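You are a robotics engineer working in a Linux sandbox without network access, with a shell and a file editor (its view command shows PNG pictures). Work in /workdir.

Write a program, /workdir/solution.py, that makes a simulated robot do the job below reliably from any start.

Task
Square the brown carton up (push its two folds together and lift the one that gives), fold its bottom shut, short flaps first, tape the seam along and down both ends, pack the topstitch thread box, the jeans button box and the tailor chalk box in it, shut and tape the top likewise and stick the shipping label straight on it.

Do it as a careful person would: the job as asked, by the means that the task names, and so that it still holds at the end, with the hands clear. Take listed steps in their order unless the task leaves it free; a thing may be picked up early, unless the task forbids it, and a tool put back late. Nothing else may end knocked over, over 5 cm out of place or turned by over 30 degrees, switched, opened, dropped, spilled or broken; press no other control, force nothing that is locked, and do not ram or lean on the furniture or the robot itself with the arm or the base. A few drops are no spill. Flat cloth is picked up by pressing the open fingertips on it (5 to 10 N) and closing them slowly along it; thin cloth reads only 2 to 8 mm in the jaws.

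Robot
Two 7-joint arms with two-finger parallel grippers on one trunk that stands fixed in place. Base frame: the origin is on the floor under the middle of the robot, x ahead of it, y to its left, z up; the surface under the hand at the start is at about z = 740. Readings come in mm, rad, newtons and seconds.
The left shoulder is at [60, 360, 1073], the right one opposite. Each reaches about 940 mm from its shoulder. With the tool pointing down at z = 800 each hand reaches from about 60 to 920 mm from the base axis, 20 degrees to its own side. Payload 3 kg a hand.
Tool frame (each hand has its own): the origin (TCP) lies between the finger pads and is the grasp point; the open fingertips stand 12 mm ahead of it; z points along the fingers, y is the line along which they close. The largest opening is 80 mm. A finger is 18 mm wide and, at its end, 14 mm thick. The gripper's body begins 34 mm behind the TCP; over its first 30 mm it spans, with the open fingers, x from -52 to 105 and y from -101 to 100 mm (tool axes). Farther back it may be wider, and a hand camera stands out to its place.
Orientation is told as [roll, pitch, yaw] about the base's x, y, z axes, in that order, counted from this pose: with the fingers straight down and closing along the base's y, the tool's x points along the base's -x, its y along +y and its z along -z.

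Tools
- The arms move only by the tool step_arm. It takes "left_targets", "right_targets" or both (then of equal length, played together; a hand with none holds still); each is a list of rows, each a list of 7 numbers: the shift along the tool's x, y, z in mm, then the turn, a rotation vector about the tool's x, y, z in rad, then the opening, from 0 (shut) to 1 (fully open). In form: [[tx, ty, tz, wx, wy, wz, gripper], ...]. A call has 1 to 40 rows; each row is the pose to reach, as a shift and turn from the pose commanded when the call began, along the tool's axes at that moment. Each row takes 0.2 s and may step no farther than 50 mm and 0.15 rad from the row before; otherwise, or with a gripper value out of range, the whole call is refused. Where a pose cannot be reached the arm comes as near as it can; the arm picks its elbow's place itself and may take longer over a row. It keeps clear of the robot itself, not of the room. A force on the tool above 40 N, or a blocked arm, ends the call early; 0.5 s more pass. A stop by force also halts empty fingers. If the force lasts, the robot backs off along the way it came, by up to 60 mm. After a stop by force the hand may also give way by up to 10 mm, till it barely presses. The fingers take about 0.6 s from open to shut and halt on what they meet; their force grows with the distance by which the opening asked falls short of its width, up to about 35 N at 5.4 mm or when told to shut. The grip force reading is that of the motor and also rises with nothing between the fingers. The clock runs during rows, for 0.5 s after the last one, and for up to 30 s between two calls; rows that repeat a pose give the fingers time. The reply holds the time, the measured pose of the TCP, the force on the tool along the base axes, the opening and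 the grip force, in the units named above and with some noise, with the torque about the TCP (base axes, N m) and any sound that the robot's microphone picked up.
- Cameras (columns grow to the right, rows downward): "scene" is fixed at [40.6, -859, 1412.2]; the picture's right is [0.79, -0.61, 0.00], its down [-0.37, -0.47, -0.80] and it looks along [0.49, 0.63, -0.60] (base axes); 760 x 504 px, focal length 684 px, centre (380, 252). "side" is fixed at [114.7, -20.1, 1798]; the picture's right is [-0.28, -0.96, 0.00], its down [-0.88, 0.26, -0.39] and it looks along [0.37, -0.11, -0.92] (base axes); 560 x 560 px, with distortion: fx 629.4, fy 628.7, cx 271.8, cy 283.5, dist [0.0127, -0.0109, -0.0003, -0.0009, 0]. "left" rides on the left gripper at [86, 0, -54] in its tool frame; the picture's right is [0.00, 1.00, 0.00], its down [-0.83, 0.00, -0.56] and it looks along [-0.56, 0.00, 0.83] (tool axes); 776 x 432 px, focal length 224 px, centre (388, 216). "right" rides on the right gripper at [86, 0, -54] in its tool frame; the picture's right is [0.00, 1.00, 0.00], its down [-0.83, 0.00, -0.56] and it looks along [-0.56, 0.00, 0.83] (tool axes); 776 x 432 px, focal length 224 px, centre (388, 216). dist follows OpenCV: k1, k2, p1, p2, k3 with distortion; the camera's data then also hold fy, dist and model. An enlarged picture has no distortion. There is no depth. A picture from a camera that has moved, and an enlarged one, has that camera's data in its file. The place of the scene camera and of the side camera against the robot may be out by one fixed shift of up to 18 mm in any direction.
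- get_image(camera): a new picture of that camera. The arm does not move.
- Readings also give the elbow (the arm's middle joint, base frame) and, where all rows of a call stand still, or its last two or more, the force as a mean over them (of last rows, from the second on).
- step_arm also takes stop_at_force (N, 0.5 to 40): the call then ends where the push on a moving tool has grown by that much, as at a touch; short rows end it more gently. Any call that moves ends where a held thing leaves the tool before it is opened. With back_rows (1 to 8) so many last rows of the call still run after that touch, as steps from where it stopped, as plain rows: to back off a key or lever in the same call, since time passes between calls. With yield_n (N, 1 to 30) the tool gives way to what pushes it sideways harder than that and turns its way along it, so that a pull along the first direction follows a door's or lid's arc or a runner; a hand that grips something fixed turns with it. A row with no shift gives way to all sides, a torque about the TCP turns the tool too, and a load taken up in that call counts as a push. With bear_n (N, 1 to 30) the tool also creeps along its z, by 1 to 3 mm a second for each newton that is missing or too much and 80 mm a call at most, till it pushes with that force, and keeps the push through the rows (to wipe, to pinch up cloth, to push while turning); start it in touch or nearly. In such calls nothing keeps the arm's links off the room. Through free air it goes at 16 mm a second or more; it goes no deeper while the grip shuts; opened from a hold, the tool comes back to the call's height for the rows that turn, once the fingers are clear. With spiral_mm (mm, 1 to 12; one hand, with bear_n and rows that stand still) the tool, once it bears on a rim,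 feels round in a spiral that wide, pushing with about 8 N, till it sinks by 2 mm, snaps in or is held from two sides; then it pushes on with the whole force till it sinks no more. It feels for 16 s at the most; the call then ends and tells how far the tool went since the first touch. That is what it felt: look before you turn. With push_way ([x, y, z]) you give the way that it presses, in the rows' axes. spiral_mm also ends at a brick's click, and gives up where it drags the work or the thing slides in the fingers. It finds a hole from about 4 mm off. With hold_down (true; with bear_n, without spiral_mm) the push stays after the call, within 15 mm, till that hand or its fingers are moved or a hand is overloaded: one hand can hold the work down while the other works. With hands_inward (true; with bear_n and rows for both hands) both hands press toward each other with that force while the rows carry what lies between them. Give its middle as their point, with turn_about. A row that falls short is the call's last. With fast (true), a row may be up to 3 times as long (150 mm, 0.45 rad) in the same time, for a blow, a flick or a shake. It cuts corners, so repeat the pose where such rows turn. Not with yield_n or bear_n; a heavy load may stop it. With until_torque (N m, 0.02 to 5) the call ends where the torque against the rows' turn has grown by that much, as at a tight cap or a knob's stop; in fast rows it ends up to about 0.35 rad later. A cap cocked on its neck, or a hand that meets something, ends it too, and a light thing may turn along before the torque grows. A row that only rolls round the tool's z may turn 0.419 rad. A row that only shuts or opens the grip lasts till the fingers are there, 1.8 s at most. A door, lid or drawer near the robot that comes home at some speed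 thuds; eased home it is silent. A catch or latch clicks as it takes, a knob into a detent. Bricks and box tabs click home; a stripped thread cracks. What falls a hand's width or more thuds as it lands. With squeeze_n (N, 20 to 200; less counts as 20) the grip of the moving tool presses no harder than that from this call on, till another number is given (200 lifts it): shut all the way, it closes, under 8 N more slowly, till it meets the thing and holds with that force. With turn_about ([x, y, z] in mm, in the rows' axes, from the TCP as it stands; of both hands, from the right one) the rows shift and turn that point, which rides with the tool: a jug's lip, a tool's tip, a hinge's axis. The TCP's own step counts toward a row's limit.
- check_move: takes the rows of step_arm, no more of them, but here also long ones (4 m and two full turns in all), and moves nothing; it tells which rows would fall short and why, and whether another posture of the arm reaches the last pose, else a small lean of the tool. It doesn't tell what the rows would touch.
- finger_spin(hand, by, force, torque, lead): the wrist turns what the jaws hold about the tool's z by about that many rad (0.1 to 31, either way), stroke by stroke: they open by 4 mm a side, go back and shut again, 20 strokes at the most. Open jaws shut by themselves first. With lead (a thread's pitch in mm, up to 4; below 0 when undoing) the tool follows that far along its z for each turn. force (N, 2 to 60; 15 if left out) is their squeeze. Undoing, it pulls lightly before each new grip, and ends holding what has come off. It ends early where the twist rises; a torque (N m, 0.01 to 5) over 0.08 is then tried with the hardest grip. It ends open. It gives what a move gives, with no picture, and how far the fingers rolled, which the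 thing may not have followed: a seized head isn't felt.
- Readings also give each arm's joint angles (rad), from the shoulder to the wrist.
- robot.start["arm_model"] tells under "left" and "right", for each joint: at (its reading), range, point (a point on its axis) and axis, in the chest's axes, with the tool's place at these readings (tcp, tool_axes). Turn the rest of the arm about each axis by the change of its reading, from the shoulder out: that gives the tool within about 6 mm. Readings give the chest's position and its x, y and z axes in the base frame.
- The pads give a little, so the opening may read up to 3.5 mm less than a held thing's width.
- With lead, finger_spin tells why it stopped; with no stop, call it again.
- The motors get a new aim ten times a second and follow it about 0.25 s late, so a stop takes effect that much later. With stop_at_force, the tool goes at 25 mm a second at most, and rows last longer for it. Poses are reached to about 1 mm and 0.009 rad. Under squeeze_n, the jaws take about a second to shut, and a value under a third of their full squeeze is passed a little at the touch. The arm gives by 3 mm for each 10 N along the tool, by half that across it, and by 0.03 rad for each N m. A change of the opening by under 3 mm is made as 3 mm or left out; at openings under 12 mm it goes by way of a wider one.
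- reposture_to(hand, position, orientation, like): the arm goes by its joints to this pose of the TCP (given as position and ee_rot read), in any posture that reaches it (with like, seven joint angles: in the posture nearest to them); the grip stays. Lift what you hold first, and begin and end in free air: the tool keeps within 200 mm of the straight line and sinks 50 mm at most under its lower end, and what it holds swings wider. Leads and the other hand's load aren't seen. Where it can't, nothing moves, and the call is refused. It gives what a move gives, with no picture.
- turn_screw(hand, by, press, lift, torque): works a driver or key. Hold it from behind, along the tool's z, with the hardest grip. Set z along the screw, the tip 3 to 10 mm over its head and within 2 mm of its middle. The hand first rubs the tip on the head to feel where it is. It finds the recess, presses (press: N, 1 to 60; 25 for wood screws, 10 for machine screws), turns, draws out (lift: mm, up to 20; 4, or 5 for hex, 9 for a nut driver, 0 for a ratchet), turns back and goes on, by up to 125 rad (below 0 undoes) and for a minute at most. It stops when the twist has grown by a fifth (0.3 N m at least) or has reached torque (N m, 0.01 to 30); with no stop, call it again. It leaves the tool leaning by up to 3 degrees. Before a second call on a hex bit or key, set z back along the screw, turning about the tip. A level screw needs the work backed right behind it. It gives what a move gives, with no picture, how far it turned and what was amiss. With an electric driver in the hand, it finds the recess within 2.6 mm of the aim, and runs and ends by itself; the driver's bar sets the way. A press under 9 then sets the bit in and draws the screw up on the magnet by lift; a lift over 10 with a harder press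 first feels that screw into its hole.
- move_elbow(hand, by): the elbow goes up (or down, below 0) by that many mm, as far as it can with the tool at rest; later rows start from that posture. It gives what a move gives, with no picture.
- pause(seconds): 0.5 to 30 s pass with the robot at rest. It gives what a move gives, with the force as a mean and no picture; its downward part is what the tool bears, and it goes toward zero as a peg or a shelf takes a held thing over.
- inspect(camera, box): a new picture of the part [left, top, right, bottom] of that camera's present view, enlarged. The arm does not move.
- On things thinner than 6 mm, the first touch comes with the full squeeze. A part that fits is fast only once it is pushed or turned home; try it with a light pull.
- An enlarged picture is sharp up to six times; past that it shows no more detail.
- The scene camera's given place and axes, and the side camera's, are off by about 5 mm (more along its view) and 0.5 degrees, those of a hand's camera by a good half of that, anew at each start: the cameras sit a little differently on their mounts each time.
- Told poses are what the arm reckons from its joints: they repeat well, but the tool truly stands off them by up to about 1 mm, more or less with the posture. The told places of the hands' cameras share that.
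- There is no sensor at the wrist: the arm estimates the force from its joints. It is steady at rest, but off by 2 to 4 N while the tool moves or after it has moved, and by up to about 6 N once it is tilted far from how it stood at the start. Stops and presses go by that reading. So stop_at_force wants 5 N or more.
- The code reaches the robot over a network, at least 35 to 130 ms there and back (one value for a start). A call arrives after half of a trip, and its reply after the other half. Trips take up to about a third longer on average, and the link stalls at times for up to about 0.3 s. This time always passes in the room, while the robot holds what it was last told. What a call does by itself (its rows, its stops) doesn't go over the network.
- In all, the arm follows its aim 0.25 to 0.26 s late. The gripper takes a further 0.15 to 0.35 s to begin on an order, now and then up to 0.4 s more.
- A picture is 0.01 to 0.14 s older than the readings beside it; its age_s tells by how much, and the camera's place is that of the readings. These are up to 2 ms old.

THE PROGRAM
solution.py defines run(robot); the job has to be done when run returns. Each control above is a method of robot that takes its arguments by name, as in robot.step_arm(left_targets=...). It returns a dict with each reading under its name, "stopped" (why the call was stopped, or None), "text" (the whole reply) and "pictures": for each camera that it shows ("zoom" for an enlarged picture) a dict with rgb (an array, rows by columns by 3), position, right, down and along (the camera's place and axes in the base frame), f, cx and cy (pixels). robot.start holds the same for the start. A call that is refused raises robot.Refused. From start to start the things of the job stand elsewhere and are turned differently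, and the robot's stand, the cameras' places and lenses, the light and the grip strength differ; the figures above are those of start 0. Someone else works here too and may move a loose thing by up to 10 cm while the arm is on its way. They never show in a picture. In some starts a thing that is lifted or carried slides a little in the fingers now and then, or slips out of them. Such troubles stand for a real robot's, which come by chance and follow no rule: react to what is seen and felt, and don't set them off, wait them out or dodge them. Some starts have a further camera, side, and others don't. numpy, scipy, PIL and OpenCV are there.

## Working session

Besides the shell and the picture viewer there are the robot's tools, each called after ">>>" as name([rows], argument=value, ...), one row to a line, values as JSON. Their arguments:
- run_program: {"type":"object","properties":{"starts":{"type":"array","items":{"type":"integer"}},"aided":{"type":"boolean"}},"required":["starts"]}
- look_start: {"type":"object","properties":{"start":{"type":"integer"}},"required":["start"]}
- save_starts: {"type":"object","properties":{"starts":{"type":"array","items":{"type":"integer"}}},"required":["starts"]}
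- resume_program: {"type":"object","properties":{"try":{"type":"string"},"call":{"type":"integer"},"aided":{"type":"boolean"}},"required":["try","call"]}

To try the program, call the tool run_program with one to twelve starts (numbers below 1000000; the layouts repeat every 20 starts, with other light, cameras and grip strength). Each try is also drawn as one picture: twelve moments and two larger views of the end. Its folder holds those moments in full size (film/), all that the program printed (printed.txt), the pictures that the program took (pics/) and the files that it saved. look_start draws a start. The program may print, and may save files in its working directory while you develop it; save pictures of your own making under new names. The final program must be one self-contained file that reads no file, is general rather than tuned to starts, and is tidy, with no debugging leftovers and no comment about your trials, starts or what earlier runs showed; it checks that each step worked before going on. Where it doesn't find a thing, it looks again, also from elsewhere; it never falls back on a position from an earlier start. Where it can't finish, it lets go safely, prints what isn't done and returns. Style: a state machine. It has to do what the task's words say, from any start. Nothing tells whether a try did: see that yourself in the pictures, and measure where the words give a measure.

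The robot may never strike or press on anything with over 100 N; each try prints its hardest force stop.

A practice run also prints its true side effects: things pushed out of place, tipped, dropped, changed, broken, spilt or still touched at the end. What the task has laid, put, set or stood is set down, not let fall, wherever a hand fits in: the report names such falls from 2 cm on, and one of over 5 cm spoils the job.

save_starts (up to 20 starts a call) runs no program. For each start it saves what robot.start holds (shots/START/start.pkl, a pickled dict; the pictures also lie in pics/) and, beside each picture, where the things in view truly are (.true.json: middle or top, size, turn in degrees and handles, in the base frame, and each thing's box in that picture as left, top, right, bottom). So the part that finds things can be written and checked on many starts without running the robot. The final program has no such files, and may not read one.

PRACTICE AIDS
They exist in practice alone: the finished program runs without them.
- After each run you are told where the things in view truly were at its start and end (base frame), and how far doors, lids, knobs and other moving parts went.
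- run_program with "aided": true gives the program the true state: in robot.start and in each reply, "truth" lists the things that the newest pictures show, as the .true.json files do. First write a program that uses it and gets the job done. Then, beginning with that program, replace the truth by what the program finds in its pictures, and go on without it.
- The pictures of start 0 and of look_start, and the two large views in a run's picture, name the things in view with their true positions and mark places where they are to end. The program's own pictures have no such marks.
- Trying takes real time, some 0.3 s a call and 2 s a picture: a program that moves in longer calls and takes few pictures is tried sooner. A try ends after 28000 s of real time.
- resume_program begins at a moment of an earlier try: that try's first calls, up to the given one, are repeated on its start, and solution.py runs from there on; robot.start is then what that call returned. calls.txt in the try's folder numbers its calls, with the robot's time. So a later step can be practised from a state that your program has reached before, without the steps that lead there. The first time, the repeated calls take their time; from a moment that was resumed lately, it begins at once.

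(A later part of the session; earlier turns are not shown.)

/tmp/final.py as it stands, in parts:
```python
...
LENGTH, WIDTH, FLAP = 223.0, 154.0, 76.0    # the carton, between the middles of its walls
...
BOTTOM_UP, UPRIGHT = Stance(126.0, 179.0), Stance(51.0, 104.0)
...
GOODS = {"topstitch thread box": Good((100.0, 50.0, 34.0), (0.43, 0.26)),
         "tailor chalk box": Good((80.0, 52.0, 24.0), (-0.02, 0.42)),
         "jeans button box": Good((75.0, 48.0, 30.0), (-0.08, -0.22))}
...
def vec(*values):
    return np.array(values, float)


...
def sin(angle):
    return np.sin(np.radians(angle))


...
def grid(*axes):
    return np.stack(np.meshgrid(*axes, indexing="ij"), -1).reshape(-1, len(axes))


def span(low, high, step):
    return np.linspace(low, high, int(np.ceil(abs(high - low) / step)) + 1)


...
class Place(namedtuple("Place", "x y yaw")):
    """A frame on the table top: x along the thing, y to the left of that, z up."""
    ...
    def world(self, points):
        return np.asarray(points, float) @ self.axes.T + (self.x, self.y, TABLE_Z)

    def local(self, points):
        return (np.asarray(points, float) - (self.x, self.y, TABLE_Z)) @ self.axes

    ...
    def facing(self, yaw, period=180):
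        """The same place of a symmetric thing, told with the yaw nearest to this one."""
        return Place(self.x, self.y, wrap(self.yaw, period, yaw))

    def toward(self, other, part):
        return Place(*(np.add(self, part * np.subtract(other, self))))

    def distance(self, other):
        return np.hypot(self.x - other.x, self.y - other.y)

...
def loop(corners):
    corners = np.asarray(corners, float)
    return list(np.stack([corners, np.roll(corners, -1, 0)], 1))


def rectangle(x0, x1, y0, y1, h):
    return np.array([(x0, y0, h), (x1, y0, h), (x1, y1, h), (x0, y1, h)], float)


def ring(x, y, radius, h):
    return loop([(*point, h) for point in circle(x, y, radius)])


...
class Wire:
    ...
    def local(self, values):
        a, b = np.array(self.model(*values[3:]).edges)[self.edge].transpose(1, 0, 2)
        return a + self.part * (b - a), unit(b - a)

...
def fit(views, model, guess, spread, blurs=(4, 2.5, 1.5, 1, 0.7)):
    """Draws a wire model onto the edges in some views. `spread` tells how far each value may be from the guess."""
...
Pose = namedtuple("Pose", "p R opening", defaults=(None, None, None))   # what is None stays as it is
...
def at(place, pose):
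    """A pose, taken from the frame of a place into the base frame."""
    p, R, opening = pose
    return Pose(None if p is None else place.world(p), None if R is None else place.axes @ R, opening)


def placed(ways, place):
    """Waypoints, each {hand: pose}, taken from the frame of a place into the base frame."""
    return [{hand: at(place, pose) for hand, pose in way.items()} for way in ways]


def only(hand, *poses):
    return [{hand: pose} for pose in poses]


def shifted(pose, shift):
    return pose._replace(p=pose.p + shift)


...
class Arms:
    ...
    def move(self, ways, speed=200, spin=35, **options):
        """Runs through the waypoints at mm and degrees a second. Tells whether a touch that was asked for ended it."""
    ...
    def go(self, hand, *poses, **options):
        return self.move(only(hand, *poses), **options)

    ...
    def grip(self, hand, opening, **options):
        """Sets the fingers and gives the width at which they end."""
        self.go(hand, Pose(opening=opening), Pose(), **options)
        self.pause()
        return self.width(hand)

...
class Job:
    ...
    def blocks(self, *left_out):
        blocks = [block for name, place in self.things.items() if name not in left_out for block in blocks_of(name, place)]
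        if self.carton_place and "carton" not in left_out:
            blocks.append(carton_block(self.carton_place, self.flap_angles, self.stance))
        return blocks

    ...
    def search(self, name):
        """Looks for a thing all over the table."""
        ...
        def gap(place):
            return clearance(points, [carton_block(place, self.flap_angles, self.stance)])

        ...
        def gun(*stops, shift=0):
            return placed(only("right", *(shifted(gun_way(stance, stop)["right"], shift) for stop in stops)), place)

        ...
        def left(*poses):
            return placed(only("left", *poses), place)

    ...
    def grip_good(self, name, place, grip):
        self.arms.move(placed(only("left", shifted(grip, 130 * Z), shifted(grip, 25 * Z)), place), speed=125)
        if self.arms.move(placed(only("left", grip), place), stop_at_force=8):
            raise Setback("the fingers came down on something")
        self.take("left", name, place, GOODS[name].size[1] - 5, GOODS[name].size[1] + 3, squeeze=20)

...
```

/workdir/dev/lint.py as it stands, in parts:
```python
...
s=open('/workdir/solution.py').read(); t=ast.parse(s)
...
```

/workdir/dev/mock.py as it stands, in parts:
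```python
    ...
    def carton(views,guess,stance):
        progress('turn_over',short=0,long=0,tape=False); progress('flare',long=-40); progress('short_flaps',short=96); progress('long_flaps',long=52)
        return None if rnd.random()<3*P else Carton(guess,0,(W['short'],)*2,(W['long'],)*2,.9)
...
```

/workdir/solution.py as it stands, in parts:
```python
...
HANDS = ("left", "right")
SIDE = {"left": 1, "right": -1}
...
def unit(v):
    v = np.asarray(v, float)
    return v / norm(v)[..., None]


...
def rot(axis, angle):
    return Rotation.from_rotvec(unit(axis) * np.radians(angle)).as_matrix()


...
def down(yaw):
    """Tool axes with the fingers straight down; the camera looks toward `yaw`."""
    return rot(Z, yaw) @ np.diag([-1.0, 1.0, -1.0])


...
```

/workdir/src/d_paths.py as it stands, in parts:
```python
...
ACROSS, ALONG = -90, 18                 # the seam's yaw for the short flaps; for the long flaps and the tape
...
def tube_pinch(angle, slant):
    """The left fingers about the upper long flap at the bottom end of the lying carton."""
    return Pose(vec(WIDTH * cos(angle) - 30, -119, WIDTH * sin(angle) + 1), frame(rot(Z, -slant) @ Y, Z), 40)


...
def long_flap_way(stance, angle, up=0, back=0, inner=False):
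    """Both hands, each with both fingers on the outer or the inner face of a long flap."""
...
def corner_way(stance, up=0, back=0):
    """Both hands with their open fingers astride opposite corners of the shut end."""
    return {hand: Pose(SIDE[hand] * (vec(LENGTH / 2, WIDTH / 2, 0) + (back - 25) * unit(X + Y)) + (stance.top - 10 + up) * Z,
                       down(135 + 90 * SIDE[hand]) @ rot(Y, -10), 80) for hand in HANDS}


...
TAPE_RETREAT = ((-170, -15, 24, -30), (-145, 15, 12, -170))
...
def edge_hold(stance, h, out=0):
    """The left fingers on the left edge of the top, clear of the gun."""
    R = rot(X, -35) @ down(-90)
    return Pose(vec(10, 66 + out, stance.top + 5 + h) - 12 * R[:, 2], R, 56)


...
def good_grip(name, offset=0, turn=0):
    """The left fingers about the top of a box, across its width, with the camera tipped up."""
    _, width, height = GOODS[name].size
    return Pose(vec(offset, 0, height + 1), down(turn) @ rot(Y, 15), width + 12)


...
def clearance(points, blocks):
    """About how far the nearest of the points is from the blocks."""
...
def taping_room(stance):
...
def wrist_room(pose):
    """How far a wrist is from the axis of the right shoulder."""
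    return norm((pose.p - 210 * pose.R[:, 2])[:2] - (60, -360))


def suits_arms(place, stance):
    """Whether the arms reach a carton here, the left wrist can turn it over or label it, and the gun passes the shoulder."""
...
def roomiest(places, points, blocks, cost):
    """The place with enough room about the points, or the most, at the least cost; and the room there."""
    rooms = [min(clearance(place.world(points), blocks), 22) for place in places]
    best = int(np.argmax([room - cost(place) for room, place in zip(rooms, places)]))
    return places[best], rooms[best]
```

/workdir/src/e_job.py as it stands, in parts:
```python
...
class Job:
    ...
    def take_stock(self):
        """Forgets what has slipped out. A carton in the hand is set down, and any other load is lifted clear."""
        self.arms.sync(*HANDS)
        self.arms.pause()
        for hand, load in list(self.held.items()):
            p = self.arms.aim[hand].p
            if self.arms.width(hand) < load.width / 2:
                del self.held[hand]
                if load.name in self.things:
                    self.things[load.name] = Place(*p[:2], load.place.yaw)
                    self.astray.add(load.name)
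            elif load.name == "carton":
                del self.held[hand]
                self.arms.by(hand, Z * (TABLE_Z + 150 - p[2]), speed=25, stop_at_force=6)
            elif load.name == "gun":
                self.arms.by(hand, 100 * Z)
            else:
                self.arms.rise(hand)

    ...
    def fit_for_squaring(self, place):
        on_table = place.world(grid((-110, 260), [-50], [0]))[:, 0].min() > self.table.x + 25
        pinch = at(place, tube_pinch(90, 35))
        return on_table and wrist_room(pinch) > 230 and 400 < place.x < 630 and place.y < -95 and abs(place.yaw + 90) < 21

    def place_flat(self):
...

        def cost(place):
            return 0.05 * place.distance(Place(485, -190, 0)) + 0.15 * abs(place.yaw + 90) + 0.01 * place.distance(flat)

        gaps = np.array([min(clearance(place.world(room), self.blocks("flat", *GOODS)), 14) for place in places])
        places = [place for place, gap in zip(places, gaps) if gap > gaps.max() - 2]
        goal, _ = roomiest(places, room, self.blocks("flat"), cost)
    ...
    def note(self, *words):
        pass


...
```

```bash
cd /workdir; sed -n 481,941p src/e_job.py
```

```text
        if angle > 10:
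            self.arms.move(placed(only("right", pusher), place), speed=15)
        elif not self.arms.move(placed(only("right", shifted(pusher, -16 * X)), place), speed=10, stop_at_force=6):
            raise Setback("the folds were not felt")
        touch = place.local(self.arms.aim["right"].p)
        rising = [a for a in (2.8, 5.5, 7, 12, 18, 25, 35) if a > angle]
        self.arms.move(placed(lift_fold(touch, angle, rising), place), speed=18)
        self.note("35", self.arms.force("left"), self.arms.force("right"))
        if self.arms.force("right") @ place.axes[:, 0] > 24:
            self.arms.move(placed(lift_fold(touch, angle, rising[::-1] + [angle]), place), speed=25)
            raise Setback("the fold did not give")
        rising = [a for a in span(42, 84, 7) if a > angle] or [84]
        self.arms.move(placed(lift_fold(touch, angle, rising), place), speed=22, spin=14)
        self.note("84", self.arms.force("left"), self.arms.force("right"))
        self.arms.by("left", place.axes @ vec(-25, 0, 30), speed=25)
        self.arms.by("left", place.axes @ vec(-130, 0, 230))
        # The creases spring back by half, so the walls are pressed as far past square as they will go.
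        corner = place.local(self.arms.aim["right"].p)
        self.arms.move(placed(bend_over(corner, 87, span(90, 125, 5)), place), speed=28)
        self.arms.move(placed(bend_over(corner, 87, span(130, 148, 6)), place), speed=18, stop_at_force=22)
        self.arms.pause(CREASE_TIME)
        self.note("bent", self.arms.force("right"), self.flaps())
        self.arms.move(placed(bend_over(place.local(self.arms.aim["right"].p), 135, span(130, 95, 7)), place), speed=35)
        self.arms.by("right", 30 * Z, speed=30)
        return "square_up"

    def choose_work_place(self):
        """Where the standing carton has room for being turned, taped and, bottom up, turned over."""
        places = [place for place in map(Place._make, grid(span(400, 610, 10), span(-340, -180, 10), span(ALONG, 45, 4.5)))
                  if place.x > self.table.x + 95 and suits_arms(place, self.stance)]
        if self.stance == UPRIGHT:
            gun_and_hand = self.gun_home.world(GUN_ROOM)
            places = [place for place in places
                      if clearance(gun_and_hand, [Block(place, LENGTH + 5, WIDTH + 5, UPRIGHT.top)]) > 20] or places
        self.work_place, _ = roomiest(places, taping_room(self.stance), self.blocks("carton", "flat"),
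                                      lambda place: 0.08 * place.distance(Place(500, -275, 0)) + 0.3 * (place.yaw - ALONG))

    def stand_up(self):
        """Takes the open carton by a bottom flap and stands it on its top flaps."""
        self.choose_work_place()
        place, angle, _ = self.remembered(self.see_lying)
        if angle <= 85:
            return "square_up"
        pinches = [at(place, tube_pinch(angle, slant)) for slant in (15, 25, 35)]
        pinch = next((pose for pose in pinches if wrist_room(pose) > 240), pinches[-1])
        self.stand_aside("right")
        self.arms.go("left", shifted(pinch, 140 * Z - 50 * pinch.R[:, 2]), shifted(pinch, -45 * pinch.R[:, 2]))
        self.arms.go("left", pinch, speed=50)
        self.take("left", "carton", place, 1, 10)
        goal = self.work_place._replace(yaw=ACROSS)
        middle = vec(WIDTH / 2 * cos(angle), 0, 1 + WIDTH / 2 * sin(angle))
        arm, R = place.local(pinch.p) - middle, place.axes.T @ pinch.R
        poses = []
        for part, pitch, h in ((0, 0, 103), (0.1, 15, 135), (0.3, 30, 165), (0.6, 60, 178), (0.8, 90, 170), (1, 90, 170),
                               (1, 90, 136)):
            there = place.moved(middle[0]).toward(goal, part)
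            poses.append(Pose(there.world(h * Z + rot(X, -pitch) @ arm), there.axes @ rot(X, -pitch) @ R))
        self.arms.go("left", *poses, speed=80, spin=23)
        self.arms.by("left", -22 * Z, speed=25, stop_at_force=6)
        self.release("left", 40)
        self.carton_place = goal
        del self.things["flat"]
        return "short_flaps"

    # ------------------------------------------------------------ moving the standing carton

    def bring(self, carton, goal):
        (self.bring_by_corners if min(carton.long) > 35 else self.bring_by_flap)(carton, goal)
        self.carton_place = goal

    def bring_by_corners(self, carton, goal):
        """Slides the carton, caged between the open fingers of both hands."""
        start = carton.place.facing(goal.yaw)
        for hand, pose in placed([corner_way(self.stance, 130, 15)], start)[0].items():
            self.arms.travel(hand, pose)
        self.arms.move(placed([corner_way(self.stance, 65, 15)], start), speed=100)
        if self.arms.move(placed([corner_way(self.stance, 0, 15)], start), stop_at_force=8):
            raise Setback("the fingers came down on the carton")
        self.arms.move(placed([corner_way(self.stance)], start), speed=20)
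        self.arms.move([placed([corner_way(self.stance)], start.toward(goal, part))[0] for part in np.linspace(0, 1, 7)[1:]],
                       speed=45, spin=14)
        self.arms.move(placed([corner_way(self.stance, 0, 15), corner_way(self.stance, 110, 25)], goal), speed=75)

    def bring_by_flap(self, carton, goal):
        start, end = carton.place, goal.facing(carton.place.yaw)
        halfway = start.toward(end, 0.5)
        if max(carton.short) < 25:
            way, distance, hinge, angles, yaw = X, LENGTH / 2, SHORT_HINGE, carton.short, 90
        else:
            way, distance, hinge, angles, yaw = Y, WIDTH / 2, LONG_HINGE, carton.long, 0
        far = int(halfway.axes @ way @ (X - 0.3 * Y) > 0)
        out, angle = way * (2 * far - 1), angles[far]
        pinch = Pose(out * distance + Z * (self.stance.middle + hinge + 61), down(wrap(yaw, 180, 55 - halfway.yaw)), 0)
        wide = shifted(pinch, 14 * min(0, sin(angle)) * Z - 36 * sin(angle) * out)._replace(opening=min(80, 40 + abs(angle)))
        self.stand_aside("left")
        self.arms.travel("right", at(start, shifted(wide, 110 * Z)))
        self.arms.move(placed(only("right", wide), start), speed=80)
        self.arms.move(placed(only("right", Pose((wide.p + 2 * pinch.p) / 3, None, 24), pinch), start), speed=25)
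        self.take("right", "carton", start, 1, 10)
        lift = 14 * Z * (self.stance == BOTTOM_UP)
        self.arms.by("right", lift, speed=40)
        self.arms.move([way for part in np.linspace(0, 1, 7)[1:]
                        for way in placed(only("right", shifted(pinch, lift)), start.toward(end, part))], speed=75, spin=18)
        if lift.any():
            self.arms.by("right", -lift - 2 * Z, speed=25, stop_at_force=6)
        self.release("right", 44)

    def seen_at(self, goal, distance, angle):
        """The carton if it stands at the goal; otherwise it is brought there."""
        carton = self.remembered(self.see_carton)
        if carton.place.near(goal, distance, angle):
            return carton
        self.bring(carton, goal)
        return None

    def make_room(self, points):
        """Moves the standing carton if it is in the way of these points, and tells whether it was."""
        def gap(place):
            return clearance(points, [carton_block(place, self.flap_angles, self.stance)])

        def merit(goal):
            route = np.vstack([carton.place.toward(goal, part).world(CARTON_FOOTPRINT) for part in (0.4, 0.7, 1)])
            hands = placed([corner_way(self.stance, 130)], goal.facing(ALONG))[0]
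            reach = min(reach_left(hand, pose) for hand, pose in hands.items())
            return min(gap(goal), clearance(route, self.blocks("carton")) + 15, reach + 15, 30) - 0.03 * goal.distance(carton.place)

        if not self.carton_place or gap(self.carton_place) > 8:
            return False
        carton = self.see_carton()
        yaw = wrap(carton.place.yaw, 180, ALONG) if min(carton.long) > 35 else carton.place.yaw
        carton = carton._replace(place=carton.place.facing(yaw))
        goals = [Place(x, y, yaw) for x, y in grid(span(max(420, self.table.x + 95), 600, 15), span(-400, -80, 15))]
        self.bring(carton, max(goals, key=merit))
        for hand in HANDS:
            self.stand_aside(hand)
        return True

    # ------------------------------------------------------------ states: shutting and taping an end

    def short_flaps(self):
        """Both are bent far past flat, so that they spring back to flat and no farther."""
        if min(self.remembered(self.see_carton).short) > 86:
            return "long_flaps"
        carton = self.seen_at(self.work_place._replace(yaw=ACROSS), 40, 14)
        if carton:
            start = min(carton.short)
            ways = [short_flap_way(self.stance, start, 100, 30), short_flap_way(self.stance, start, 0, 12)]
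            self.arms.move(placed(ways, carton.place))
            ways = [short_flap_way(self.stance, angle) for angle in span(start, 167, 11)]
            self.arms.move(placed(ways, carton.place), speed=40)
            self.note("short", self.arms.force("left"), self.arms.force("right"), self.flaps())
            self.arms.pause(CREASE_TIME)
            ways = [short_flap_way(self.stance, angle) for angle in span(167, 75, 13)]
            self.arms.move(placed(ways + [short_flap_way(self.stance, 75, 120, 40)], carton.place), speed=70)
        return "short_flaps"

    def long_flaps(self):
        if min(self.remembered(self.see_carton).long) > 35:
            return "tape"
        carton = self.seen_at(self.work_place, 15, 5)
        if carton:
            start = min(carton.long) - 3
            ways = [long_flap_way(self.stance, start, 110, 40), long_flap_way(self.stance, start, 0, 12 - 0.4 * min(0, start))]
            self.arms.move(placed(ways, carton.place))
            self.arms.move(placed([long_flap_way(self.stance, angle) for angle in span(start, 97, 11)], carton.place), speed=35)
            self.note("long", self.arms.force("left"), self.arms.force("right"), self.flaps())
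            self.arms.pause(CREASE_TIME)
            ways = [long_flap_way(self.stance, angle) for angle in span(97, 20, 20)]
            self.arms.move(placed(ways + [long_flap_way(self.stance, 20, 80, 40)], carton.place), speed=75)
        return "long_flaps"

    def tape(self):
        carton = self.remembered(self.see_carton)
        if min(carton.long) <= 35:
            return "long_flaps"
        if "gun" in self.astray:
            self.stand_aside("left")
            self.view_from(*STATIONS[1])
            self.see_leaflet()
            self.move_gun(self.gun_park)
        elif self.seen_at(self.work_place, 30, 9):
            if self.strips and min(carton.long) > 84:
                if self.tape_is_whole(carton.place):
                    return "turn_over" if self.stance == BOTTOM_UP else "label"
                if self.strips >= 3:
                    print("Not done: the tape holds the flaps, but it does not seem to run all the way.")
                    return "turn_over" if self.stance == BOTTOM_UP else "label"
            self.see_gun()
            self.arms.move(placed(only("left", *(flap_press(self.stance, h) for h in (110, 50))), carton.place))
            self.arms.move(placed(only("left", flap_press(self.stance, 6)), carton.place), speed=30)
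            self.take_gun()
            self.run_tape(carton.place)
            self.put_gun(self.gun_park)
        return "tape"

    def run_tape(self, place):
        arms, stance = self.arms, self.stance

        def gun(*stops, shift=0):
            return placed(only("right", *(shifted(gun_way(stance, stop)["right"], shift) for stop in stops)), place)

        def roll_on_wall(stops, shifts):
            """Presses the roller on an end wall till tape is heard to come off the roll, rolls on and gives the shift."""
            for shift in np.outer(shifts, X):
                arms.heard = ""
                arms.move(gun(stops[0], shift=shift), speed=12, spin=10)
                arms.pause()
                self.note("wall", shift[0], "rip" in arms.heard, self.roller(place), arms.force("right") - weight, arms.force("left"))
                if "rip" in arms.heard:
                    break
            arms.move(gun(*stops[1:], shift=shift), speed=20)
            return shift

        def left(*poses):
            return placed(only("left", *poses), place)

        over_park = only("right", at(self.gun_park, shifted(GUN_GRIP, 45 * Z)))
        arms.move(over_park + gun(TAPE_APPROACH[0]), speed=125, spin=23)
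        arms.reposture("right", arms.aim["right"], TAPE_POSTURE)
        arms.move(left(flap_press(stance, -8)), speed=15)
        arms.move(gun(*TAPE_APPROACH[1:]), speed=100)
        arms.pause()
        weight = arms.force("right")
        self.strips += 1
        roll_on_wall(TAPE_FAR_END, (0, -3, -6, -9, -12))
        arms.move(gun(*TAPE_FAR_CORNER), speed=20)
        ease = np.clip((arms.force("right")[2] - weight[2] - 9) / 5, -2.5, 2.5) * Z
        self.note("top", self.roller(place), arms.force("right") - weight, ease[2], arms.width("right"))
        arms.by("left", 40 * Z, speed=50)
        arms.move(left(shifted(flap_press(stance, 55), 170 * Y), edge_hold(stance, 70, 110)))
        arms.move(gun(*TAPE_TOP[:-1], shift=ease), speed=30, spin=11)
        self.note("near", self.roller(place), arms.force("right") - weight)
        arms.move(left(edge_hold(stance, 60, 30), edge_hold(stance, 8)), speed=80)
        arms.move(left(edge_hold(stance, -11)), speed=15)
        arms.move(gun(TAPE_TOP[-1], shift=ease) + gun(*TAPE_NEAR_CORNER), speed=20, spin=14)
        nudged = roll_on_wall(TAPE_NEAR_END, (0, 3, 6, 9))
        self.note("down", self.roller(place), arms.force("right") - weight, arms.force("left"), arms.width("right"))
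        arms.move(gun(*TAPE_CUT, shift=nudged), speed=20, spin=9)
        arms.move([{**a, **b} for a, b in zip(left(edge_hold(stance, 30), edge_hold(stance, 110, 120)), gun(*TAPE_RETREAT))],
                  speed=90, spin=23)
        arms.move(over_park, speed=125, spin=23)

    # ------------------------------------------------------------ states: turning over and packing

    def turn_over(self):
        place = self.remembered(self.see_carton).place
        first = placed([clamp_way(QUARTERS[0].start + 130 * Z, 0, 0, 140)], place)[0]
        for hand in HANDS:
            self.arms.travel(hand, first[hand], CLAMP_POSTURES[hand])
        for quarter in QUARTERS:
            def before(half):
                return placed([clamp_way(quarter.start, quarter.yaws[0], quarter.roll, half)], place)

            def after(half):
                return placed([clamp_way(quarter.end - Z, quarter.yaws[1], quarter.roll + 90, half)], place)

            self.arms.move(before(97), speed=110)
            self.arms.move(before(CLAMP), speed=25)
            self.note("clamp", self.arms.force("left"), self.arms.force("right"))
            self.arms.move(placed(quarter_turn(quarter), place), speed=70, spin=20)
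            self.note("rolled", self.arms.force("left"), self.arms.force("right"))
            self.arms.move(after(CLAMP) + after(97), speed=28)
        last = QUARTERS[-1]
        self.arms.move(placed([clamp_way(last.end + 190 * Z, last.yaws[1], 180, 180)], place))
        self.carton_place = place.moved(*last.end[:2], last.yaws[1]).moved(-50)
        self.stance, self.strips = UPRIGHT, 0
        self.choose_work_place()
        return "flare"

    def flare(self):
        """The long flaps are bent outward to make room for the hand that packs."""
        carton = self.remembered(self.see_carton)
        if max(carton.long) < -28:
            return "pack"
        start = max(carton.long) + 12
        self.arms.move(placed([long_flap_way(UPRIGHT, start, up, inner=True) for up in (130, 50)], carton.place))
        self.arms.move(placed([long_flap_way(UPRIGHT, start, inner=True)], carton.place), speed=75)
        self.arms.move(placed([long_flap_way(UPRIGHT, a, inner=True) for a in span(start, -75, 11)], carton.place), speed=32)
        self.note("flare", self.arms.force("left"), self.arms.force("right"), self.flaps())
        self.arms.pause(CREASE_TIME)
        ways = [long_flap_way(UPRIGHT, a, inner=True) for a in span(-75, -20, 14)]
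        self.arms.move(placed(ways + [long_flap_way(UPRIGHT, -20, 80, inner=True)], carton.place), speed=70)
        return "flare"

    def pack(self):
        """The boxes go one on another in the middle, where the short flaps pass them."""
        waiting = [name for name in GOODS if name not in self.packed]
        if not waiting:
            return "short_flaps"
        carton = self.seen_at(self.work_place._replace(yaw=ACROSS), 40, 14)
        if not carton:
            return "pack"
        name, middle = waiting[0], carton.place.moved(turn=-90)
        self.stand_aside("right")
        found = fallen = name in self.astray and self.see_inside(name, middle, {4, self.floor})
        if not fallen:
            offset = self.fetch_good(name)
            if offset is None:
                return "pack"
            self.carry_good(name, middle, offset)
            found = self.see_inside(name, middle, [self.set_good(name, middle, self.floor, offset)])
        self.note("packed", name, found and carton.place.local(found.place.world((0, 0, found.extras))), found and wrap(found.place.yaw - carton.place.yaw, 180), found and found.score * 100)
        if not found:
            self.astray.add(name)
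            raise Setback(f"the {name} is not to be seen in the carton")
        self.packed.append(name)
        self.floor = max(self.floor, found.extras + GOODS[name].size[2])
        del self.things[name]
        if fallen:
            self.settle_good(name, found, middle)
        return "pack"

    def settle_good(self, name, found, middle):
        """Takes up a box that fell into the carton and sets it down in the middle, if the hand fits round it."""
        aside = middle.local(found.place.world((0, 0, 0)))[1]
        if abs(aside) < 19 and abs(wrap(found.place.yaw - middle.yaw, 180)) < 25:
            self.grip_good(name, middle, shifted(good_grip(name), vec(0, np.clip(aside, -6, 6), found.extras))._replace(opening=80))
            self.set_good(name, middle, found.extras)

    def see_inside(self, name, middle, floors):
        """The fit of a box that lies in the carton at one of these heights, or None."""
        self.arms.travel("left", at(middle, shifted(good_grip(name), 215 * Z))._replace(opening=80))
        view = self.cameras.view("left")
        found = best_of(find_good(view, name, *around(middle, 140), floor) for floor in floors)
        inside = found and (abs(middle.local(found.place.world((0, 0, 0)))[:2]) < (WIDTH / 2 - 10, LENGTH / 2 - 10)).all()
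        return found if inside else None

    def best_grip(self, name, place):
        """The yaw and offset of the grip on a box that has the most room, and that room."""
        blocks, options = self.blocks(name), []
        for turn, offset in product((0, 180), (0, -8, 8, -16, 16)):
            there, twist = unwound("left", place.moved(turn=turn))
            if abs(twist) < TWIST:
                gap = min(clearance(there.world(hand_points(good_grip(name, offset))), blocks),
                          reach_left("left", at(there, shifted(good_grip(name, offset), 202 * Z))) - 8)
                options.append((min(gap, 12) - 0.2 * abs(offset) - 0.01 * abs(there.yaw + 110), there, offset, gap))
        return max(options)[1:]

    def see_good(self, name):
        def hover(place):
            return at(self.best_grip(name, place)[0], shifted(good_grip(name), 150 * Z)._replace(opening=80))

        return self.close_look(name, "left", hover).place

    def fetch_good(self, name):
        """Grips a box on the table and gives the grip's offset; or slides a box free that has no room for that."""
        place, offset, gap = self.best_grip(name, self.see_good(name))
        if gap < 4:
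            self.slide_good(name)
            return None
        self.grip_good(name, place, good_grip(name, offset))
        return offset

    def grip_good(self, name, place, grip):
        self.arms.move(placed(only("left", shifted(grip, 130 * Z), shifted(grip, 25 * Z)), place), speed=125)
        if self.arms.move(placed(only("left", grip), place), stop_at_force=8):
            raise Setback("the fingers came down on something")
        self.take("left", name, place, GOODS[name].size[1] - 5, GOODS[name].size[1] + 3, squeeze=20)

    def carry_good(self, name, place, offset):
        """Lifts the box over the flaps and takes it to above this place."""
        self.arms.by("left", max(0, TABLE_Z + 202 + GOODS[name].size[2] - self.arms.aim["left"].p[2]) * Z, speed=125)
        over = at(place, shifted(good_grip(name, offset), 202 * Z))._replace(opening=None)
        halfway = Pose((self.arms.aim["left"].p + over.p) / 2, down((self.held["left"].place.yaw + place.yaw) / 2) @ rot(Y, 15))
        self.arms.go("left", halfway, over, speed=150, spin=28)

    def set_good(self, name, place, floor, offset=0):
        """Lowers the box till it stands, which is expected at the height `floor`, and gives the height at which it did."""
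        grip = good_grip(name, offset)._replace(opening=None)
        self.arms.move(placed(only("left", shifted(grip, (floor + 22) * Z)), place), speed=75)
        self.arms.move(placed(only("left", shifted(grip, -8 * Z)), place), speed=18, stop_at_force=6)
        level = place.local(self.arms.pose("left").p)[2] - grip.p[2]
        self.note("set", place.local(self.arms.pose("left").p) - grip.p, floor, self.arms.width("left"))
        self.release("left", GOODS[name].size[1] + 16)
        self.arms.move(placed(only("left", shifted(grip, 190 * Z), shifted(good_grip(name), 215 * Z)._replace(opening=80)), place),
                       speed=125)
        self.arms.pause()
        return min(level, floor)

    def slide_good(self, name, avoided=()):
        """Slides a box to where it can be gripped, clear of the carton's side of the table and of some points."""
        (length, width, height), least_y = GOODS[name].size, min(self.things[name].y, -60)

        def room(goal):
            gap = clearance(avoided, blocks_of(name, goal)) - 8 if len(avoided) else 100
            return min(gap, self.best_grip(name, goal)[2], goal.y - least_y + 12)

        body = footprint(-length / 2, length / 2, -width / 2, width / 2)
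        self.slide("left", name, [height * Z], self.free_place(name, body, room, 180), 7)

    # ------------------------------------------------------------ states: the label

    def label(self):
        carton, stuck = self.remembered(self.see_label)
        if stuck:
            return "press_label"
        self.stand_aside("right")
        place = self.close_look("label", "left",
                                lambda place: look_pose(place.world((0, 0, FEEDER_HEIGHT)), place.yaw, 56, 240)).place
        R = label_hold(42)
        under = Pose(vec(12 - LABEL_SIZE[0] / 2, 0, FEEDER_HEIGHT) - 12 * R[:, 2], R, 26)
        self.arms.travel("left", at(place, shifted(under, vec(-50, 0, 120))), LABEL_POSTURE)
        self.arms.move(placed(only("left", shifted(under, -40 * X)), place), speed=100)
        self.arms.move(placed(only("left", under), place), speed=40)
        ways = only("left", shifted(under, 8 * Z), shifted(under, vec(2, 0, 11))._replace(opening=14),
                    shifted(under, vec(5, 0, 16))._replace(opening=0))
        self.arms.move(placed(ways, place), speed=15, squeeze_n=200)
        self.arms.grip("left", 0)
        self.arms.by("left", place.axes @ vec(6, 0, 44), speed=20)
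        self.arms.by("left", 110 * Z, speed=50)
        self.note("lifted", self.arms.width("left") * 10)
        found = find_label(self.cameras.view("left"), *around(place, 120))
        if found and found.score > 0.8 and found.place.near(place, 15, 10):
            raise Setback("the label stayed on its feeder")
        self.arms.move(placed(only("left", LABEL_LAYING[0]), carton), speed=100, spin=17)
        self.arms.move(placed(only("left", *LABEL_LAYING[1:]), carton), speed=25)
        self.arms.grip("left", 16)
        self.arms.move(placed(only("left", *LABEL_RETREAT), carton), speed=18)
        self.arms.by("left", carton.axes @ vec(20, 50, 80))
        return "label"

    def see_label(self):
        """The carton's place, and that of the label on it or None."""
        place = self.see_carton().place
        found = best_of(find_stuck_label(view, place) for view in self.views)
        self.note("label", found and (place.local(found.place.world((0, 0, 0))).round(), round(found.place.yaw - place.yaw, 1), round(found.score, 2)))
        return place, found and found.place

    def press_label(self):
        _, label = self.remembered(self.see_label)
        if not label:
            return "label"
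        self.stand_aside("right")
        spots = [Pose(vec(x, 0, UPRIGHT.top + 12), down(0), 36) for x in (0, 40, -40)]
        self.arms.move(placed(only("left", shifted(spots[0], 80 * Z)), label))
        for spot in spots:
            self.arms.move(placed(only("left", shifted(spot, 8 * Z)), label), speed=100)
            self.arms.move(placed(only("left", shifted(spot, -8 * Z)), label), speed=15, stop_at_force=8)
            self.note("press", label.local(self.arms.pose("left").p)[2] - spot.p[2], self.arms.force("left"))
            self.arms.by("left", 12 * Z)
        carton, label = self.see_label()
        if not label:
            return "label"
        if abs(label.yaw - carton.yaw) > 5:
            print("Not done: the label is stuck on askew.")
        return "return_gun"

    def return_gun(self):
        self.stand_aside("left")
        found = self.remembered(self.see_gun)
        if found.place.near(self.gun_home, 15, 8) and found.extras == RIGHT_WAY_UP:
            return "done"
        self.move_gun(self.gun_home)
        return "return_gun"

    def note(self, *words):
        pass


def run(robot):
    Job(robot).run()
```

```bash
cd /workdir; cp -r src src_bak091; cat > dev/wrap.py <<'E'
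import tokenize,io,ast,sys
for f in ('a_geom','b_vision','c_arms','d_paths','e_job'):
    p=f'/workdir/src/{f}.py'; s=open(p).read(); before=ast.dump(ast.parse(s))
    lines=s.split('\n'); toks=list(tokenize.generate_tokens(io.StringIO(s).readline))
    stack=[]; cands={}; prev=None
    for t in toks:
        r,c=t.start
        if t.type in(tokenize.NL,tokenize.NEWLINE,tokenize.COMMENT,tokenize.INDENT,tokenize.DEDENT): continue
        if stack and prev and prev.end[0]==r:
            w=None
            if prev.string==',' : w=0
            if t.string in('for','if','and','or') : w=-0.5
            if t.string in('+','-') and lines[r-1][c+1]==' ': w=0.5
            if w is not None: cands.setdefault(r,[]).append((len(stack)+w,c,stack[-1]))
        if t.type==tokenize.OP and t.string in '([{': stack.append(t.end[1])
        if t.type==tokenize.OP and t.string in ')]}': stack.pop()
        prev=t
    out=[]
    for i,l in enumerate(lines,1):
        if len(l)>120 and 'self.note(' not in l:
            ok=[(d,-c,ind) for d,c,ind in cands.get(i,[]) if c<=120 and ind+len(l)-c<=120]
            if ok and not l.rstrip().endswith((',','(','[')) or ok and l.rstrip().endswith(','):
                d,c,ind=min(ok); c=-c
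                new=[l[:c].rstrip(),' '*ind+l[c:]]; print(f,i); print('\n'.join(new)); out+=new; continue
            print('MANUAL',f,i,len(l)); print(l)
        out.append(l)
    s2='\n'.join(out); assert ast.dump(ast.parse(s2))==before
    if 'w' in sys.argv: open(p,'w').write(s2)
E
python3 dev/wrap.py
```

```text
MANUAL b_vision 54 121
        """How like paper it is. In warm light, paper is told from pale wood by being brighter than what is around it."""
MANUAL b_vision 256 121
        """The best fit of a hinged model, near the guess or else farther off. `shapes` are likely sets of its extras."""
b_vision 350
    edges = loop(plate) + loop(rectangle(-150.5, -44, 8, 28, 42)) + ring(35, -9, 52, 52)[14:23] + ring(35, -9, 35,
                                                                                                       52)[14:23]
b_vision 517
    found = best_of(refine(view, model, score, place.moved(*pivot, turn).moved(*-pivot), 0.55)
                    for turn in span(-10, 10, 5))
MANUAL b_vision 548 123
    """The near right corner of the table, or None. The near edge counts for less, since the floor has lines of its own."""
d_paths 91
    return {hand: Pose(SIDE[hand] * (vec(LENGTH / 2, WIDTH / 2, 0) + (back - 25) * unit(X + Y))
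                       + (stance.top - 10 + up) * Z,
d_paths 106
        return "toppling", [at(place, Pose(rot(X, a) @ vec(20, 24, 88) - 26 * Y, rot(X, a) @ R))
                            for a in (0, 15, 30, 45)]
d_paths 118
    points = np.vstack([outline(130, 23)[::6] + (-86, 15.5), circle(35, -10, 54), circle(139, 49, 14),
                        circle(110, 32, 18)])
d_paths 206
LABEL_LAYING = [Pose(LABEL_MIDDLE + (x, 0, h), label_hold(46))
                for x, h in ((-1, 140), (-1, 93), (-19, 72), (-34, 48), (-39, 30))]
MANUAL d_paths 305 122
    """The room that an arm has at these poses: from the blocks, from the end of its reach and from the right shoulder."""
MANUAL d_paths 316 125
    """Whether the arms reach a carton here, the left wrist can turn it over or label it, and the gun passes the shoulder."""
e_job 120
        options = [[at(there, Pose(spot - 12 * R[:, 2], R, 24)) for there in (place, goal)] for spot in spots
                   for R in tools]
MANUAL e_job 131 122
        """Goes over a pose and slowly down to it, since things may have been knocked about. It may end `leeway` short."""
e_job 139
        blocks = [block for name, place in self.things.items() if name not in left_out
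                  for block in blocks_of(name, place)]
MANUAL e_job 169 125
        """Brings a hand over a thing, to the pose that `hover` gives for its place, till it is seen there. Gives its fit."""
e_job 178
            self.things[name] = found.place.facing(place.yaw, 180
                                                   if name in GOODS else 360) if found else self.search(name)
MANUAL e_job 184 122
        """Views of a thing on the table from its near left and its near right. The hand in the other's way goes first."""
e_job 281
        places = [Place(self.table.x + x, max(self.table.y + y, -790), 5)
                  for x, y in grid(span(180, 330, 15), (105, 125))]
MANUAL e_job 320 121
        """Lifts the gun a little and tells from where. One that has fallen is first slid free and turned as it needs."""
e_job 378
            self.arms.go("right", *(shifted(pose, lift * Z) for pose in carrying), shifted(end, 35 * Z), speed=100,
                         spin=30)
e_job 410
        return on_table and wrist_room(pinch) > 230 and 400 < place.x < 630 and place.y < -95 and abs(place.yaw
                                                                                                      + 90) < 21
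e_job 449
        vias = [Place(middle.x + x, middle.y + y, middle.yaw)
                for x, y in grid(span(-100, 100, 20), span(-100, 100, 20))]
e_job 474
        ways = [{"left": shifted(stop, vec(-5 - back * (9 + angle), 0, up)),
                 "right": shifted(pusher, 11 * out + up * Z)}
e_job 509
        places = [place
                  for place in map(Place._make, grid(span(400, 610, 10), span(-340, -180, 10), span(ALONG, 45, 4.5)))
e_job 516
                                      lambda place: 0.08 * place.distance(Place(500, -275, 0))
                                      + 0.3 * (place.yaw - ALONG))
e_job 534
        for part, pitch, h in ((0, 0, 103), (0.1, 15, 135), (0.3, 30, 165), (0.6, 60, 178), (0.8, 90, 170),
                               (1, 90, 170),
e_job 560
        self.arms.move([placed([corner_way(self.stance)], start.toward(goal, part))[0]
                        for part in np.linspace(0, 1, 7)[1:]],
e_job 574
        wide = shifted(pinch,
                       14 * min(0, sin(angle)) * Z - 36 * sin(angle) * out)._replace(opening=min(80, 40 + abs(angle)))
e_job 583
                        for way in placed(only("right", shifted(pinch, lift)), start.toward(end, part))], speed=75,
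                       spin=18)
e_job 605
            return min(gap(goal), clearance(route, self.blocks("carton")) + 15, reach + 15,
                       30) - 0.03 * goal.distance(carton.place)
e_job 643
            ways = [long_flap_way(self.stance, start, 110, 40),
                    long_flap_way(self.stance, start, 0, 12 - 0.4 * min(0, start))]
e_job 645
            self.arms.move(placed([long_flap_way(self.stance, angle) for angle in span(start, 97, 11)], carton.place),
                           speed=35)
MANUAL e_job 683 122
            """Presses the roller on an end wall till tape is heard to come off the roll, rolls on and gives the shift."""
e_job 719
        arms.move([{**a, **b}
                   for a, b in zip(left(edge_hold(stance, 30), edge_hold(stance, 110, 120)), gun(*TAPE_RETREAT))],
e_job 758
        self.arms.move(placed([long_flap_way(UPRIGHT, a, inner=True) for a in span(start, -75, 11)], carton.place),
                       speed=32)
e_job 797
            self.grip_good(name, middle,
                           shifted(good_grip(name), vec(0, np.clip(aside, -6, 6), found.extras))._replace(opening=80))
e_job 805
        inside = found and (abs(middle.local(found.place.world((0, 0, 0)))[:2]) < (WIDTH / 2 - 10,
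                                                                                   LENGTH / 2 - 10)).all()
e_job 844
        halfway = Pose((self.arms.aim["left"].p + over.p) / 2,
                       down((self.held["left"].place.yaw + place.yaw) / 2) @ rot(Y, 15))
MANUAL e_job 848 123
        """Lowers the box till it stands, which is expected at the height `floor`, and gives the height at which it did."""
e_job 855
        self.arms.move(placed(only("left", shifted(grip, 190 * Z),
                                   shifted(good_grip(name), 215 * Z)._replace(opening=80)), place),
```

```bash
cd /workdir; sed -n 88,93p src/d_paths.py; cat > /tmp/fix.py <<'E'
def sub(f,*pairs):
    p=f'/workdir/src/{f}.py'; s=open(p).read()
    for a,b in pairs:
        assert s.count(a)==1,(f,a,s.count(a)); s=s.replace(a,b)
    open(p,'w').write(s)
sub('b_vision',
('In warm light, paper is told from pale wood by being brighter than what is around it.','In warm light, paper is told from pale wood by being brighter than its surroundings.'),
('`shapes` are likely sets of its extras.','`shapes` are its likely extras.'),
('    edges = loop(plate) + loop(rectangle(-150.5, -44, 8, 28, 42)) + ring(35, -9, 52, 52)[14:23] + ring(35, -9, 35, 52)[14:23]',
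 '    edges = loop(plate) + loop(rectangle(-150.5, -44, 8, 28, 42))\n    edges += ring(35, -9, 52, 52)[14:23] + ring(35, -9, 35, 52)[14:23]'),
('The near edge counts for less, since the floor has lines of its own.','The near edge counts for less: the floor has lines of its own.'))
sub('d_paths',
('The room that an arm has at these poses: from the blocks, from the end of its reach and from the right shoulder.',"An arm's room at these poses: from the blocks, from the end of its reach and from the right shoulder."),
('Whether the arms reach a carton here, the left wrist can turn it over or label it, and the gun passes the shoulder.','Whether the arms reach a carton here, the left wrist has room at it, and the gun passes the shoulder.'))
sub('e_job',
('''        options = [[at(there, Pose(spot - 12 * R[:, 2], R, 24)) for there in (place, goal)] for spot in spots for R in tools]''',
'''        options = [[at(there, Pose(spot - 12 * R[:, 2], R, 24)) for there in (place, goal)]
                   for spot in spots for R in tools]'''),
('Goes over a pose and slowly down to it, since things may have been knocked about. It may end `leeway` short.','Goes over a pose and slowly down to it, as things may have been knocked about. It may end `leeway` short.'),
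('Brings a hand over a thing, to the pose that `hover` gives for its place, till it is seen there. Gives its fit.','Brings a hand to the pose that `hover` gives for a thing\'s place, till it is seen there. Gives its fit.'),
('''            self.things[name] = found.place.facing(place.yaw, 180 if name in GOODS else 360) if found else self.search(name)''',
'''            period = 180 if name in GOODS else 360
            self.things[name] = found.place.facing(place.yaw, period) if found else self.search(name)'''),
("Views of a thing on the table from its near left and its near right. The hand in the other's way goes first.","Views of a thing from its near left and its near right. The hand in the other's way goes first."),
("One that has fallen is first slid free and turned as it needs.","One that has fallen is first slid free and turned."),
('''        for hand, load in list(self.held.items()):
            if load.name == "gun":
                self.put_gun''','''        for load in list(self.held.values()):
            if load.name == "gun":
                self.put_gun'''),
('''            self.arms.go("right", *(shifted(pose, lift * Z) for pose in carrying), shifted(end, 35 * Z), speed=100, spin=30)''',
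'''            self.arms.go("right", *(shifted(pose, lift * Z) for pose in carrying), shifted(end, 35 * Z),
                         speed=100, spin=30)'''),
('''        pinch = at(place, tube_pinch(90, 35))
        return on_table and wrist_room(pinch) > 230 and 400 < place.x < 630 and place.y < -95 and abs(place.yaw + 90) < 21''',
'''        in_reach = 400 < place.x < 630 and place.y < -95 and abs(place.yaw + 90) < 21
        return on_table and in_reach and wrist_room(at(place, tube_pinch(90, 35))) > 230'''),
('''        places = [place for place in map(Place._make, grid(span(400, 610, 10), span(-340, -180, 10), span(ALONG, 45, 4.5)))
                  if place.x > self.table.x + 95 and suits_arms(place, self.stance)]''',
'''        places = map(Place._make, grid(span(400, 610, 10), span(-340, -180, 10), span(ALONG, 45, 4.5)))
        places = [place for place in places if place.x > self.table.x + 95 and suits_arms(place, self.stance)]'''),
('''        self.work_place, _ = roomiest(places, taping_room(self.stance), self.blocks("carton", "flat"),
                                      lambda place: 0.08 * place.distance(Place(500, -275, 0)) + 0.3 * (place.yaw - ALONG))''',
'''
        def cost(place):
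            return 0.08 * place.distance(Place(500, -275, 0)) + 0.3 * (place.yaw - ALONG)

        self.work_place, _ = roomiest(places, taping_room(self.stance), self.blocks("carton", "flat"), cost)'''),
('''        for part, pitch, h in ((0, 0, 103), (0.1, 15, 135), (0.3, 30, 165), (0.6, 60, 178), (0.8, 90, 170), (1, 90, 170),
                               (1, 90, 136)):''','''        for part, pitch, h in ((0, 0, 103), (0.1, 15, 135), (0.3, 30, 165), (0.6, 60, 178), (0.8, 90, 170),
                               (1, 90, 170), (1, 90, 136)):'''),
('''        self.arms.move([placed([corner_way(self.stance)], start.toward(goal, part))[0] for part in np.linspace(0, 1, 7)[1:]],
                       speed=45, spin=14)''','''        route = [start.toward(goal, part) for part in np.linspace(0, 1, 7)[1:]]
        self.arms.move([placed([corner_way(self.stance)], place)[0] for place in route], speed=45, spin=14)'''),
('''        wide = shifted(pinch, 14 * min(0, sin(angle)) * Z - 36 * sin(angle) * out)._replace(opening=min(80, 40 + abs(angle)))''',
'''        wide = Pose(pinch.p + 14 * min(0, sin(angle)) * Z - 36 * sin(angle) * out, pinch.R, min(80, 40 + abs(angle)))'''),
('''        self.arms.move([way for part in np.linspace(0, 1, 7)[1:]
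                        for way in placed(only("right", shifted(pinch, lift)), start.toward(end, part))], speed=75, spin=18)''',
'''        route = [start.toward(end, part) for part in np.linspace(0, 1, 7)[1:]]
        self.arms.go("right", *(at(place, shifted(pinch, lift)) for place in route), speed=75, spin=18)'''),
('''            return min(gap(goal), clearance(route, self.blocks("carton")) + 15, reach + 15, 30) - 0.03 * goal.distance(carton.place)''',
'''            room = min(gap(goal), clearance(route, self.blocks("carton")) + 15, reach + 15, 30)
            return room - 0.03 * goal.distance(carton.place)'''),
('''            self.arms.move(placed([long_flap_way(self.stance, angle) for angle in span(start, 97, 11)], carton.place), speed=35)''',
'''            ways = [long_flap_way(self.stance, angle) for angle in span(start, 97, 11)]
            self.arms.move(placed(ways, carton.place), speed=35)'''),
('Presses the roller on an end wall till tape is heard to come off the roll, rolls on and gives the shift.','Presses the roller on a wall till tape is heard to come off the roll, rolls on and gives the shift.'),
('''        arms.move([{**a, **b} for a, b in zip(left(edge_hold(stance, 30), edge_hold(stance, 110, 120)), gun(*TAPE_RETREAT))],
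                  speed=90, spin=23)''','''        letting_go = left(edge_hold(stance, 30), edge_hold(stance, 110, 120))
        arms.move([{**a, **b} for a, b in zip(letting_go, gun(*TAPE_RETREAT))], speed=90, spin=23)'''),
('''        self.arms.move(placed([long_flap_way(UPRIGHT, a, inner=True) for a in span(start, -75, 11)], carton.place), speed=32)''',
'''        ways = [long_flap_way(UPRIGHT, a, inner=True) for a in span(start, -75, 11)]
        self.arms.move(placed(ways, carton.place), speed=32)'''),
('''            self.grip_good(name, middle, shifted(good_grip(name), vec(0, np.clip(aside, -6, 6), found.extras))._replace(opening=80))''',
'''            grip = shifted(good_grip(name), vec(0, np.clip(aside, -6, 6), found.extras))
            self.grip_good(name, middle, grip._replace(opening=80))'''),
('''        inside = found and (abs(middle.local(found.place.world((0, 0, 0)))[:2]) < (WIDTH / 2 - 10, LENGTH / 2 - 10)).all()''',
'''        limits = (WIDTH / 2 - 10, LENGTH / 2 - 10)
        inside = found and (abs(middle.local(found.place.world((0, 0, 0)))[:2]) < limits).all()'''),
('Lowers the box till it stands, which is expected at the height `floor`, and gives the height at which it did.','Lowers the box till it stands, which is expected at the height `floor`. Gives the height at which it did.'),
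('''        self.arms.move(placed(only("left", shifted(grip, 190 * Z), shifted(good_grip(name), 215 * Z)._replace(opening=80)), place),
                       speed=125)''','''        clear = shifted(good_grip(name), 215 * Z)._replace(opening=80)
        self.arms.move(placed(only("left", shifted(grip, 190 * Z), clear), place), speed=125)'''),
)
E
python3 /tmp/fix.py && python3 dev/wrap.py
```

```text
def corner_way(stance, up=0, back=0):
    """Both hands with their open fingers astride opposite corners of the shut end."""
    return {hand: Pose(SIDE[hand] * (vec(LENGTH / 2, WIDTH / 2, 0) + (back - 25) * unit(X + Y)) + (stance.top - 10 + up) * Z,
                       down(135 + 90 * SIDE[hand]) @ rot(Y, -10), 80) for hand in HANDS}

b_vision 518
    found = best_of(refine(view, model, score, place.moved(*pivot, turn).moved(*-pivot), 0.55)
                    for turn in span(-10, 10, 5))
d_paths 91
    return {hand: Pose(SIDE[hand] * (vec(LENGTH / 2, WIDTH / 2, 0) + (back - 25) * unit(X + Y))
                       + (stance.top - 10 + up) * Z,
d_paths 106
        return "toppling", [at(place, Pose(rot(X, a) @ vec(20, 24, 88) - 26 * Y, rot(X, a) @ R))
                            for a in (0, 15, 30, 45)]
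d_paths 118
    points = np.vstack([outline(130, 23)[::6] + (-86, 15.5), circle(35, -10, 54), circle(139, 49, 14),
                        circle(110, 32, 18)])
d_paths 206
LABEL_LAYING = [Pose(LABEL_MIDDLE + (x, 0, h), label_hold(46))
                for x, h in ((-1, 140), (-1, 93), (-19, 72), (-34, 48), (-39, 30))]
e_job 140
        blocks = [block for name, place in self.things.items() if name not in left_out
                  for block in blocks_of(name, place)]
e_job 283
        places = [Place(self.table.x + x, max(self.table.y + y, -790), 5)
                  for x, y in grid(span(180, 330, 15), (105, 125))]
e_job 452
        vias = [Place(middle.x + x, middle.y + y, middle.yaw)
                for x, y in grid(span(-100, 100, 20), span(-100, 100, 20))]
e_job 477
        ways = [{"left": shifted(stop, vec(-5 - back * (9 + angle), 0, up)),
                 "right": shifted(pusher, 11 * out + up * Z)}
e_job 650
            ways = [long_flap_way(self.stance, start, 110, 40),
                    long_flap_way(self.stance, start, 0, 12 - 0.4 * min(0, start))]
e_job 855
        halfway = Pose((self.arms.aim["left"].p + over.p) / 2,
                       down((self.held["left"].place.yaw + place.yaw) / 2) @ rot(Y, 15))
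```

```bash
cd /workdir; python3 - <<'E'
p='/workdir/src/d_paths.py'; s=open(p).read()
a='''    return {hand: Pose(SIDE[hand] * (vec(LENGTH / 2, WIDTH / 2, 0) + (back - 25) * unit(X + Y)) + (stance.top - 10 + up) * Z,
                       down(135 + 90 * SIDE[hand]) @ rot(Y, -10), 80) for hand in HANDS}'''
b='''    corner = vec(LENGTH / 2, WIDTH / 2, 0) + (back - 25) * unit(X + Y)
    return {hand: Pose(SIDE[hand] * corner + (stance.top - 10 + up) * Z, down(135 + 90 * SIDE[hand]) @ rot(Y, -10), 80)
            for hand in HANDS}'''
assert a in s; open(p,'w').write(s.replace(a,b))
E
python3 dev/wrap.py w >/dev/null; dev/build; time python3 dev/mock.py 7,0,0 11,0.02,1 3,0.03,2 2>&1 | tail -15; dev/build final; python3 dev/lint.py; wc solution.py
```

```text
7 0.0 0 ok [] ['[458]END t=0 calls=466 fails=[]']
11 0.02 1 ok [] ["ce_flat', 'tape', 'pack', 'pack', 'pack', 'label', 'label']"]
3 0.03 2 ok [] ["ps', 'tape', 'tape', 'pack', 'tape', 'label', 'return_gun']"]
  2164  13129 109099 solution.py
real	0m25.809s
user	0m24.810s
sys	0m0.405s
```

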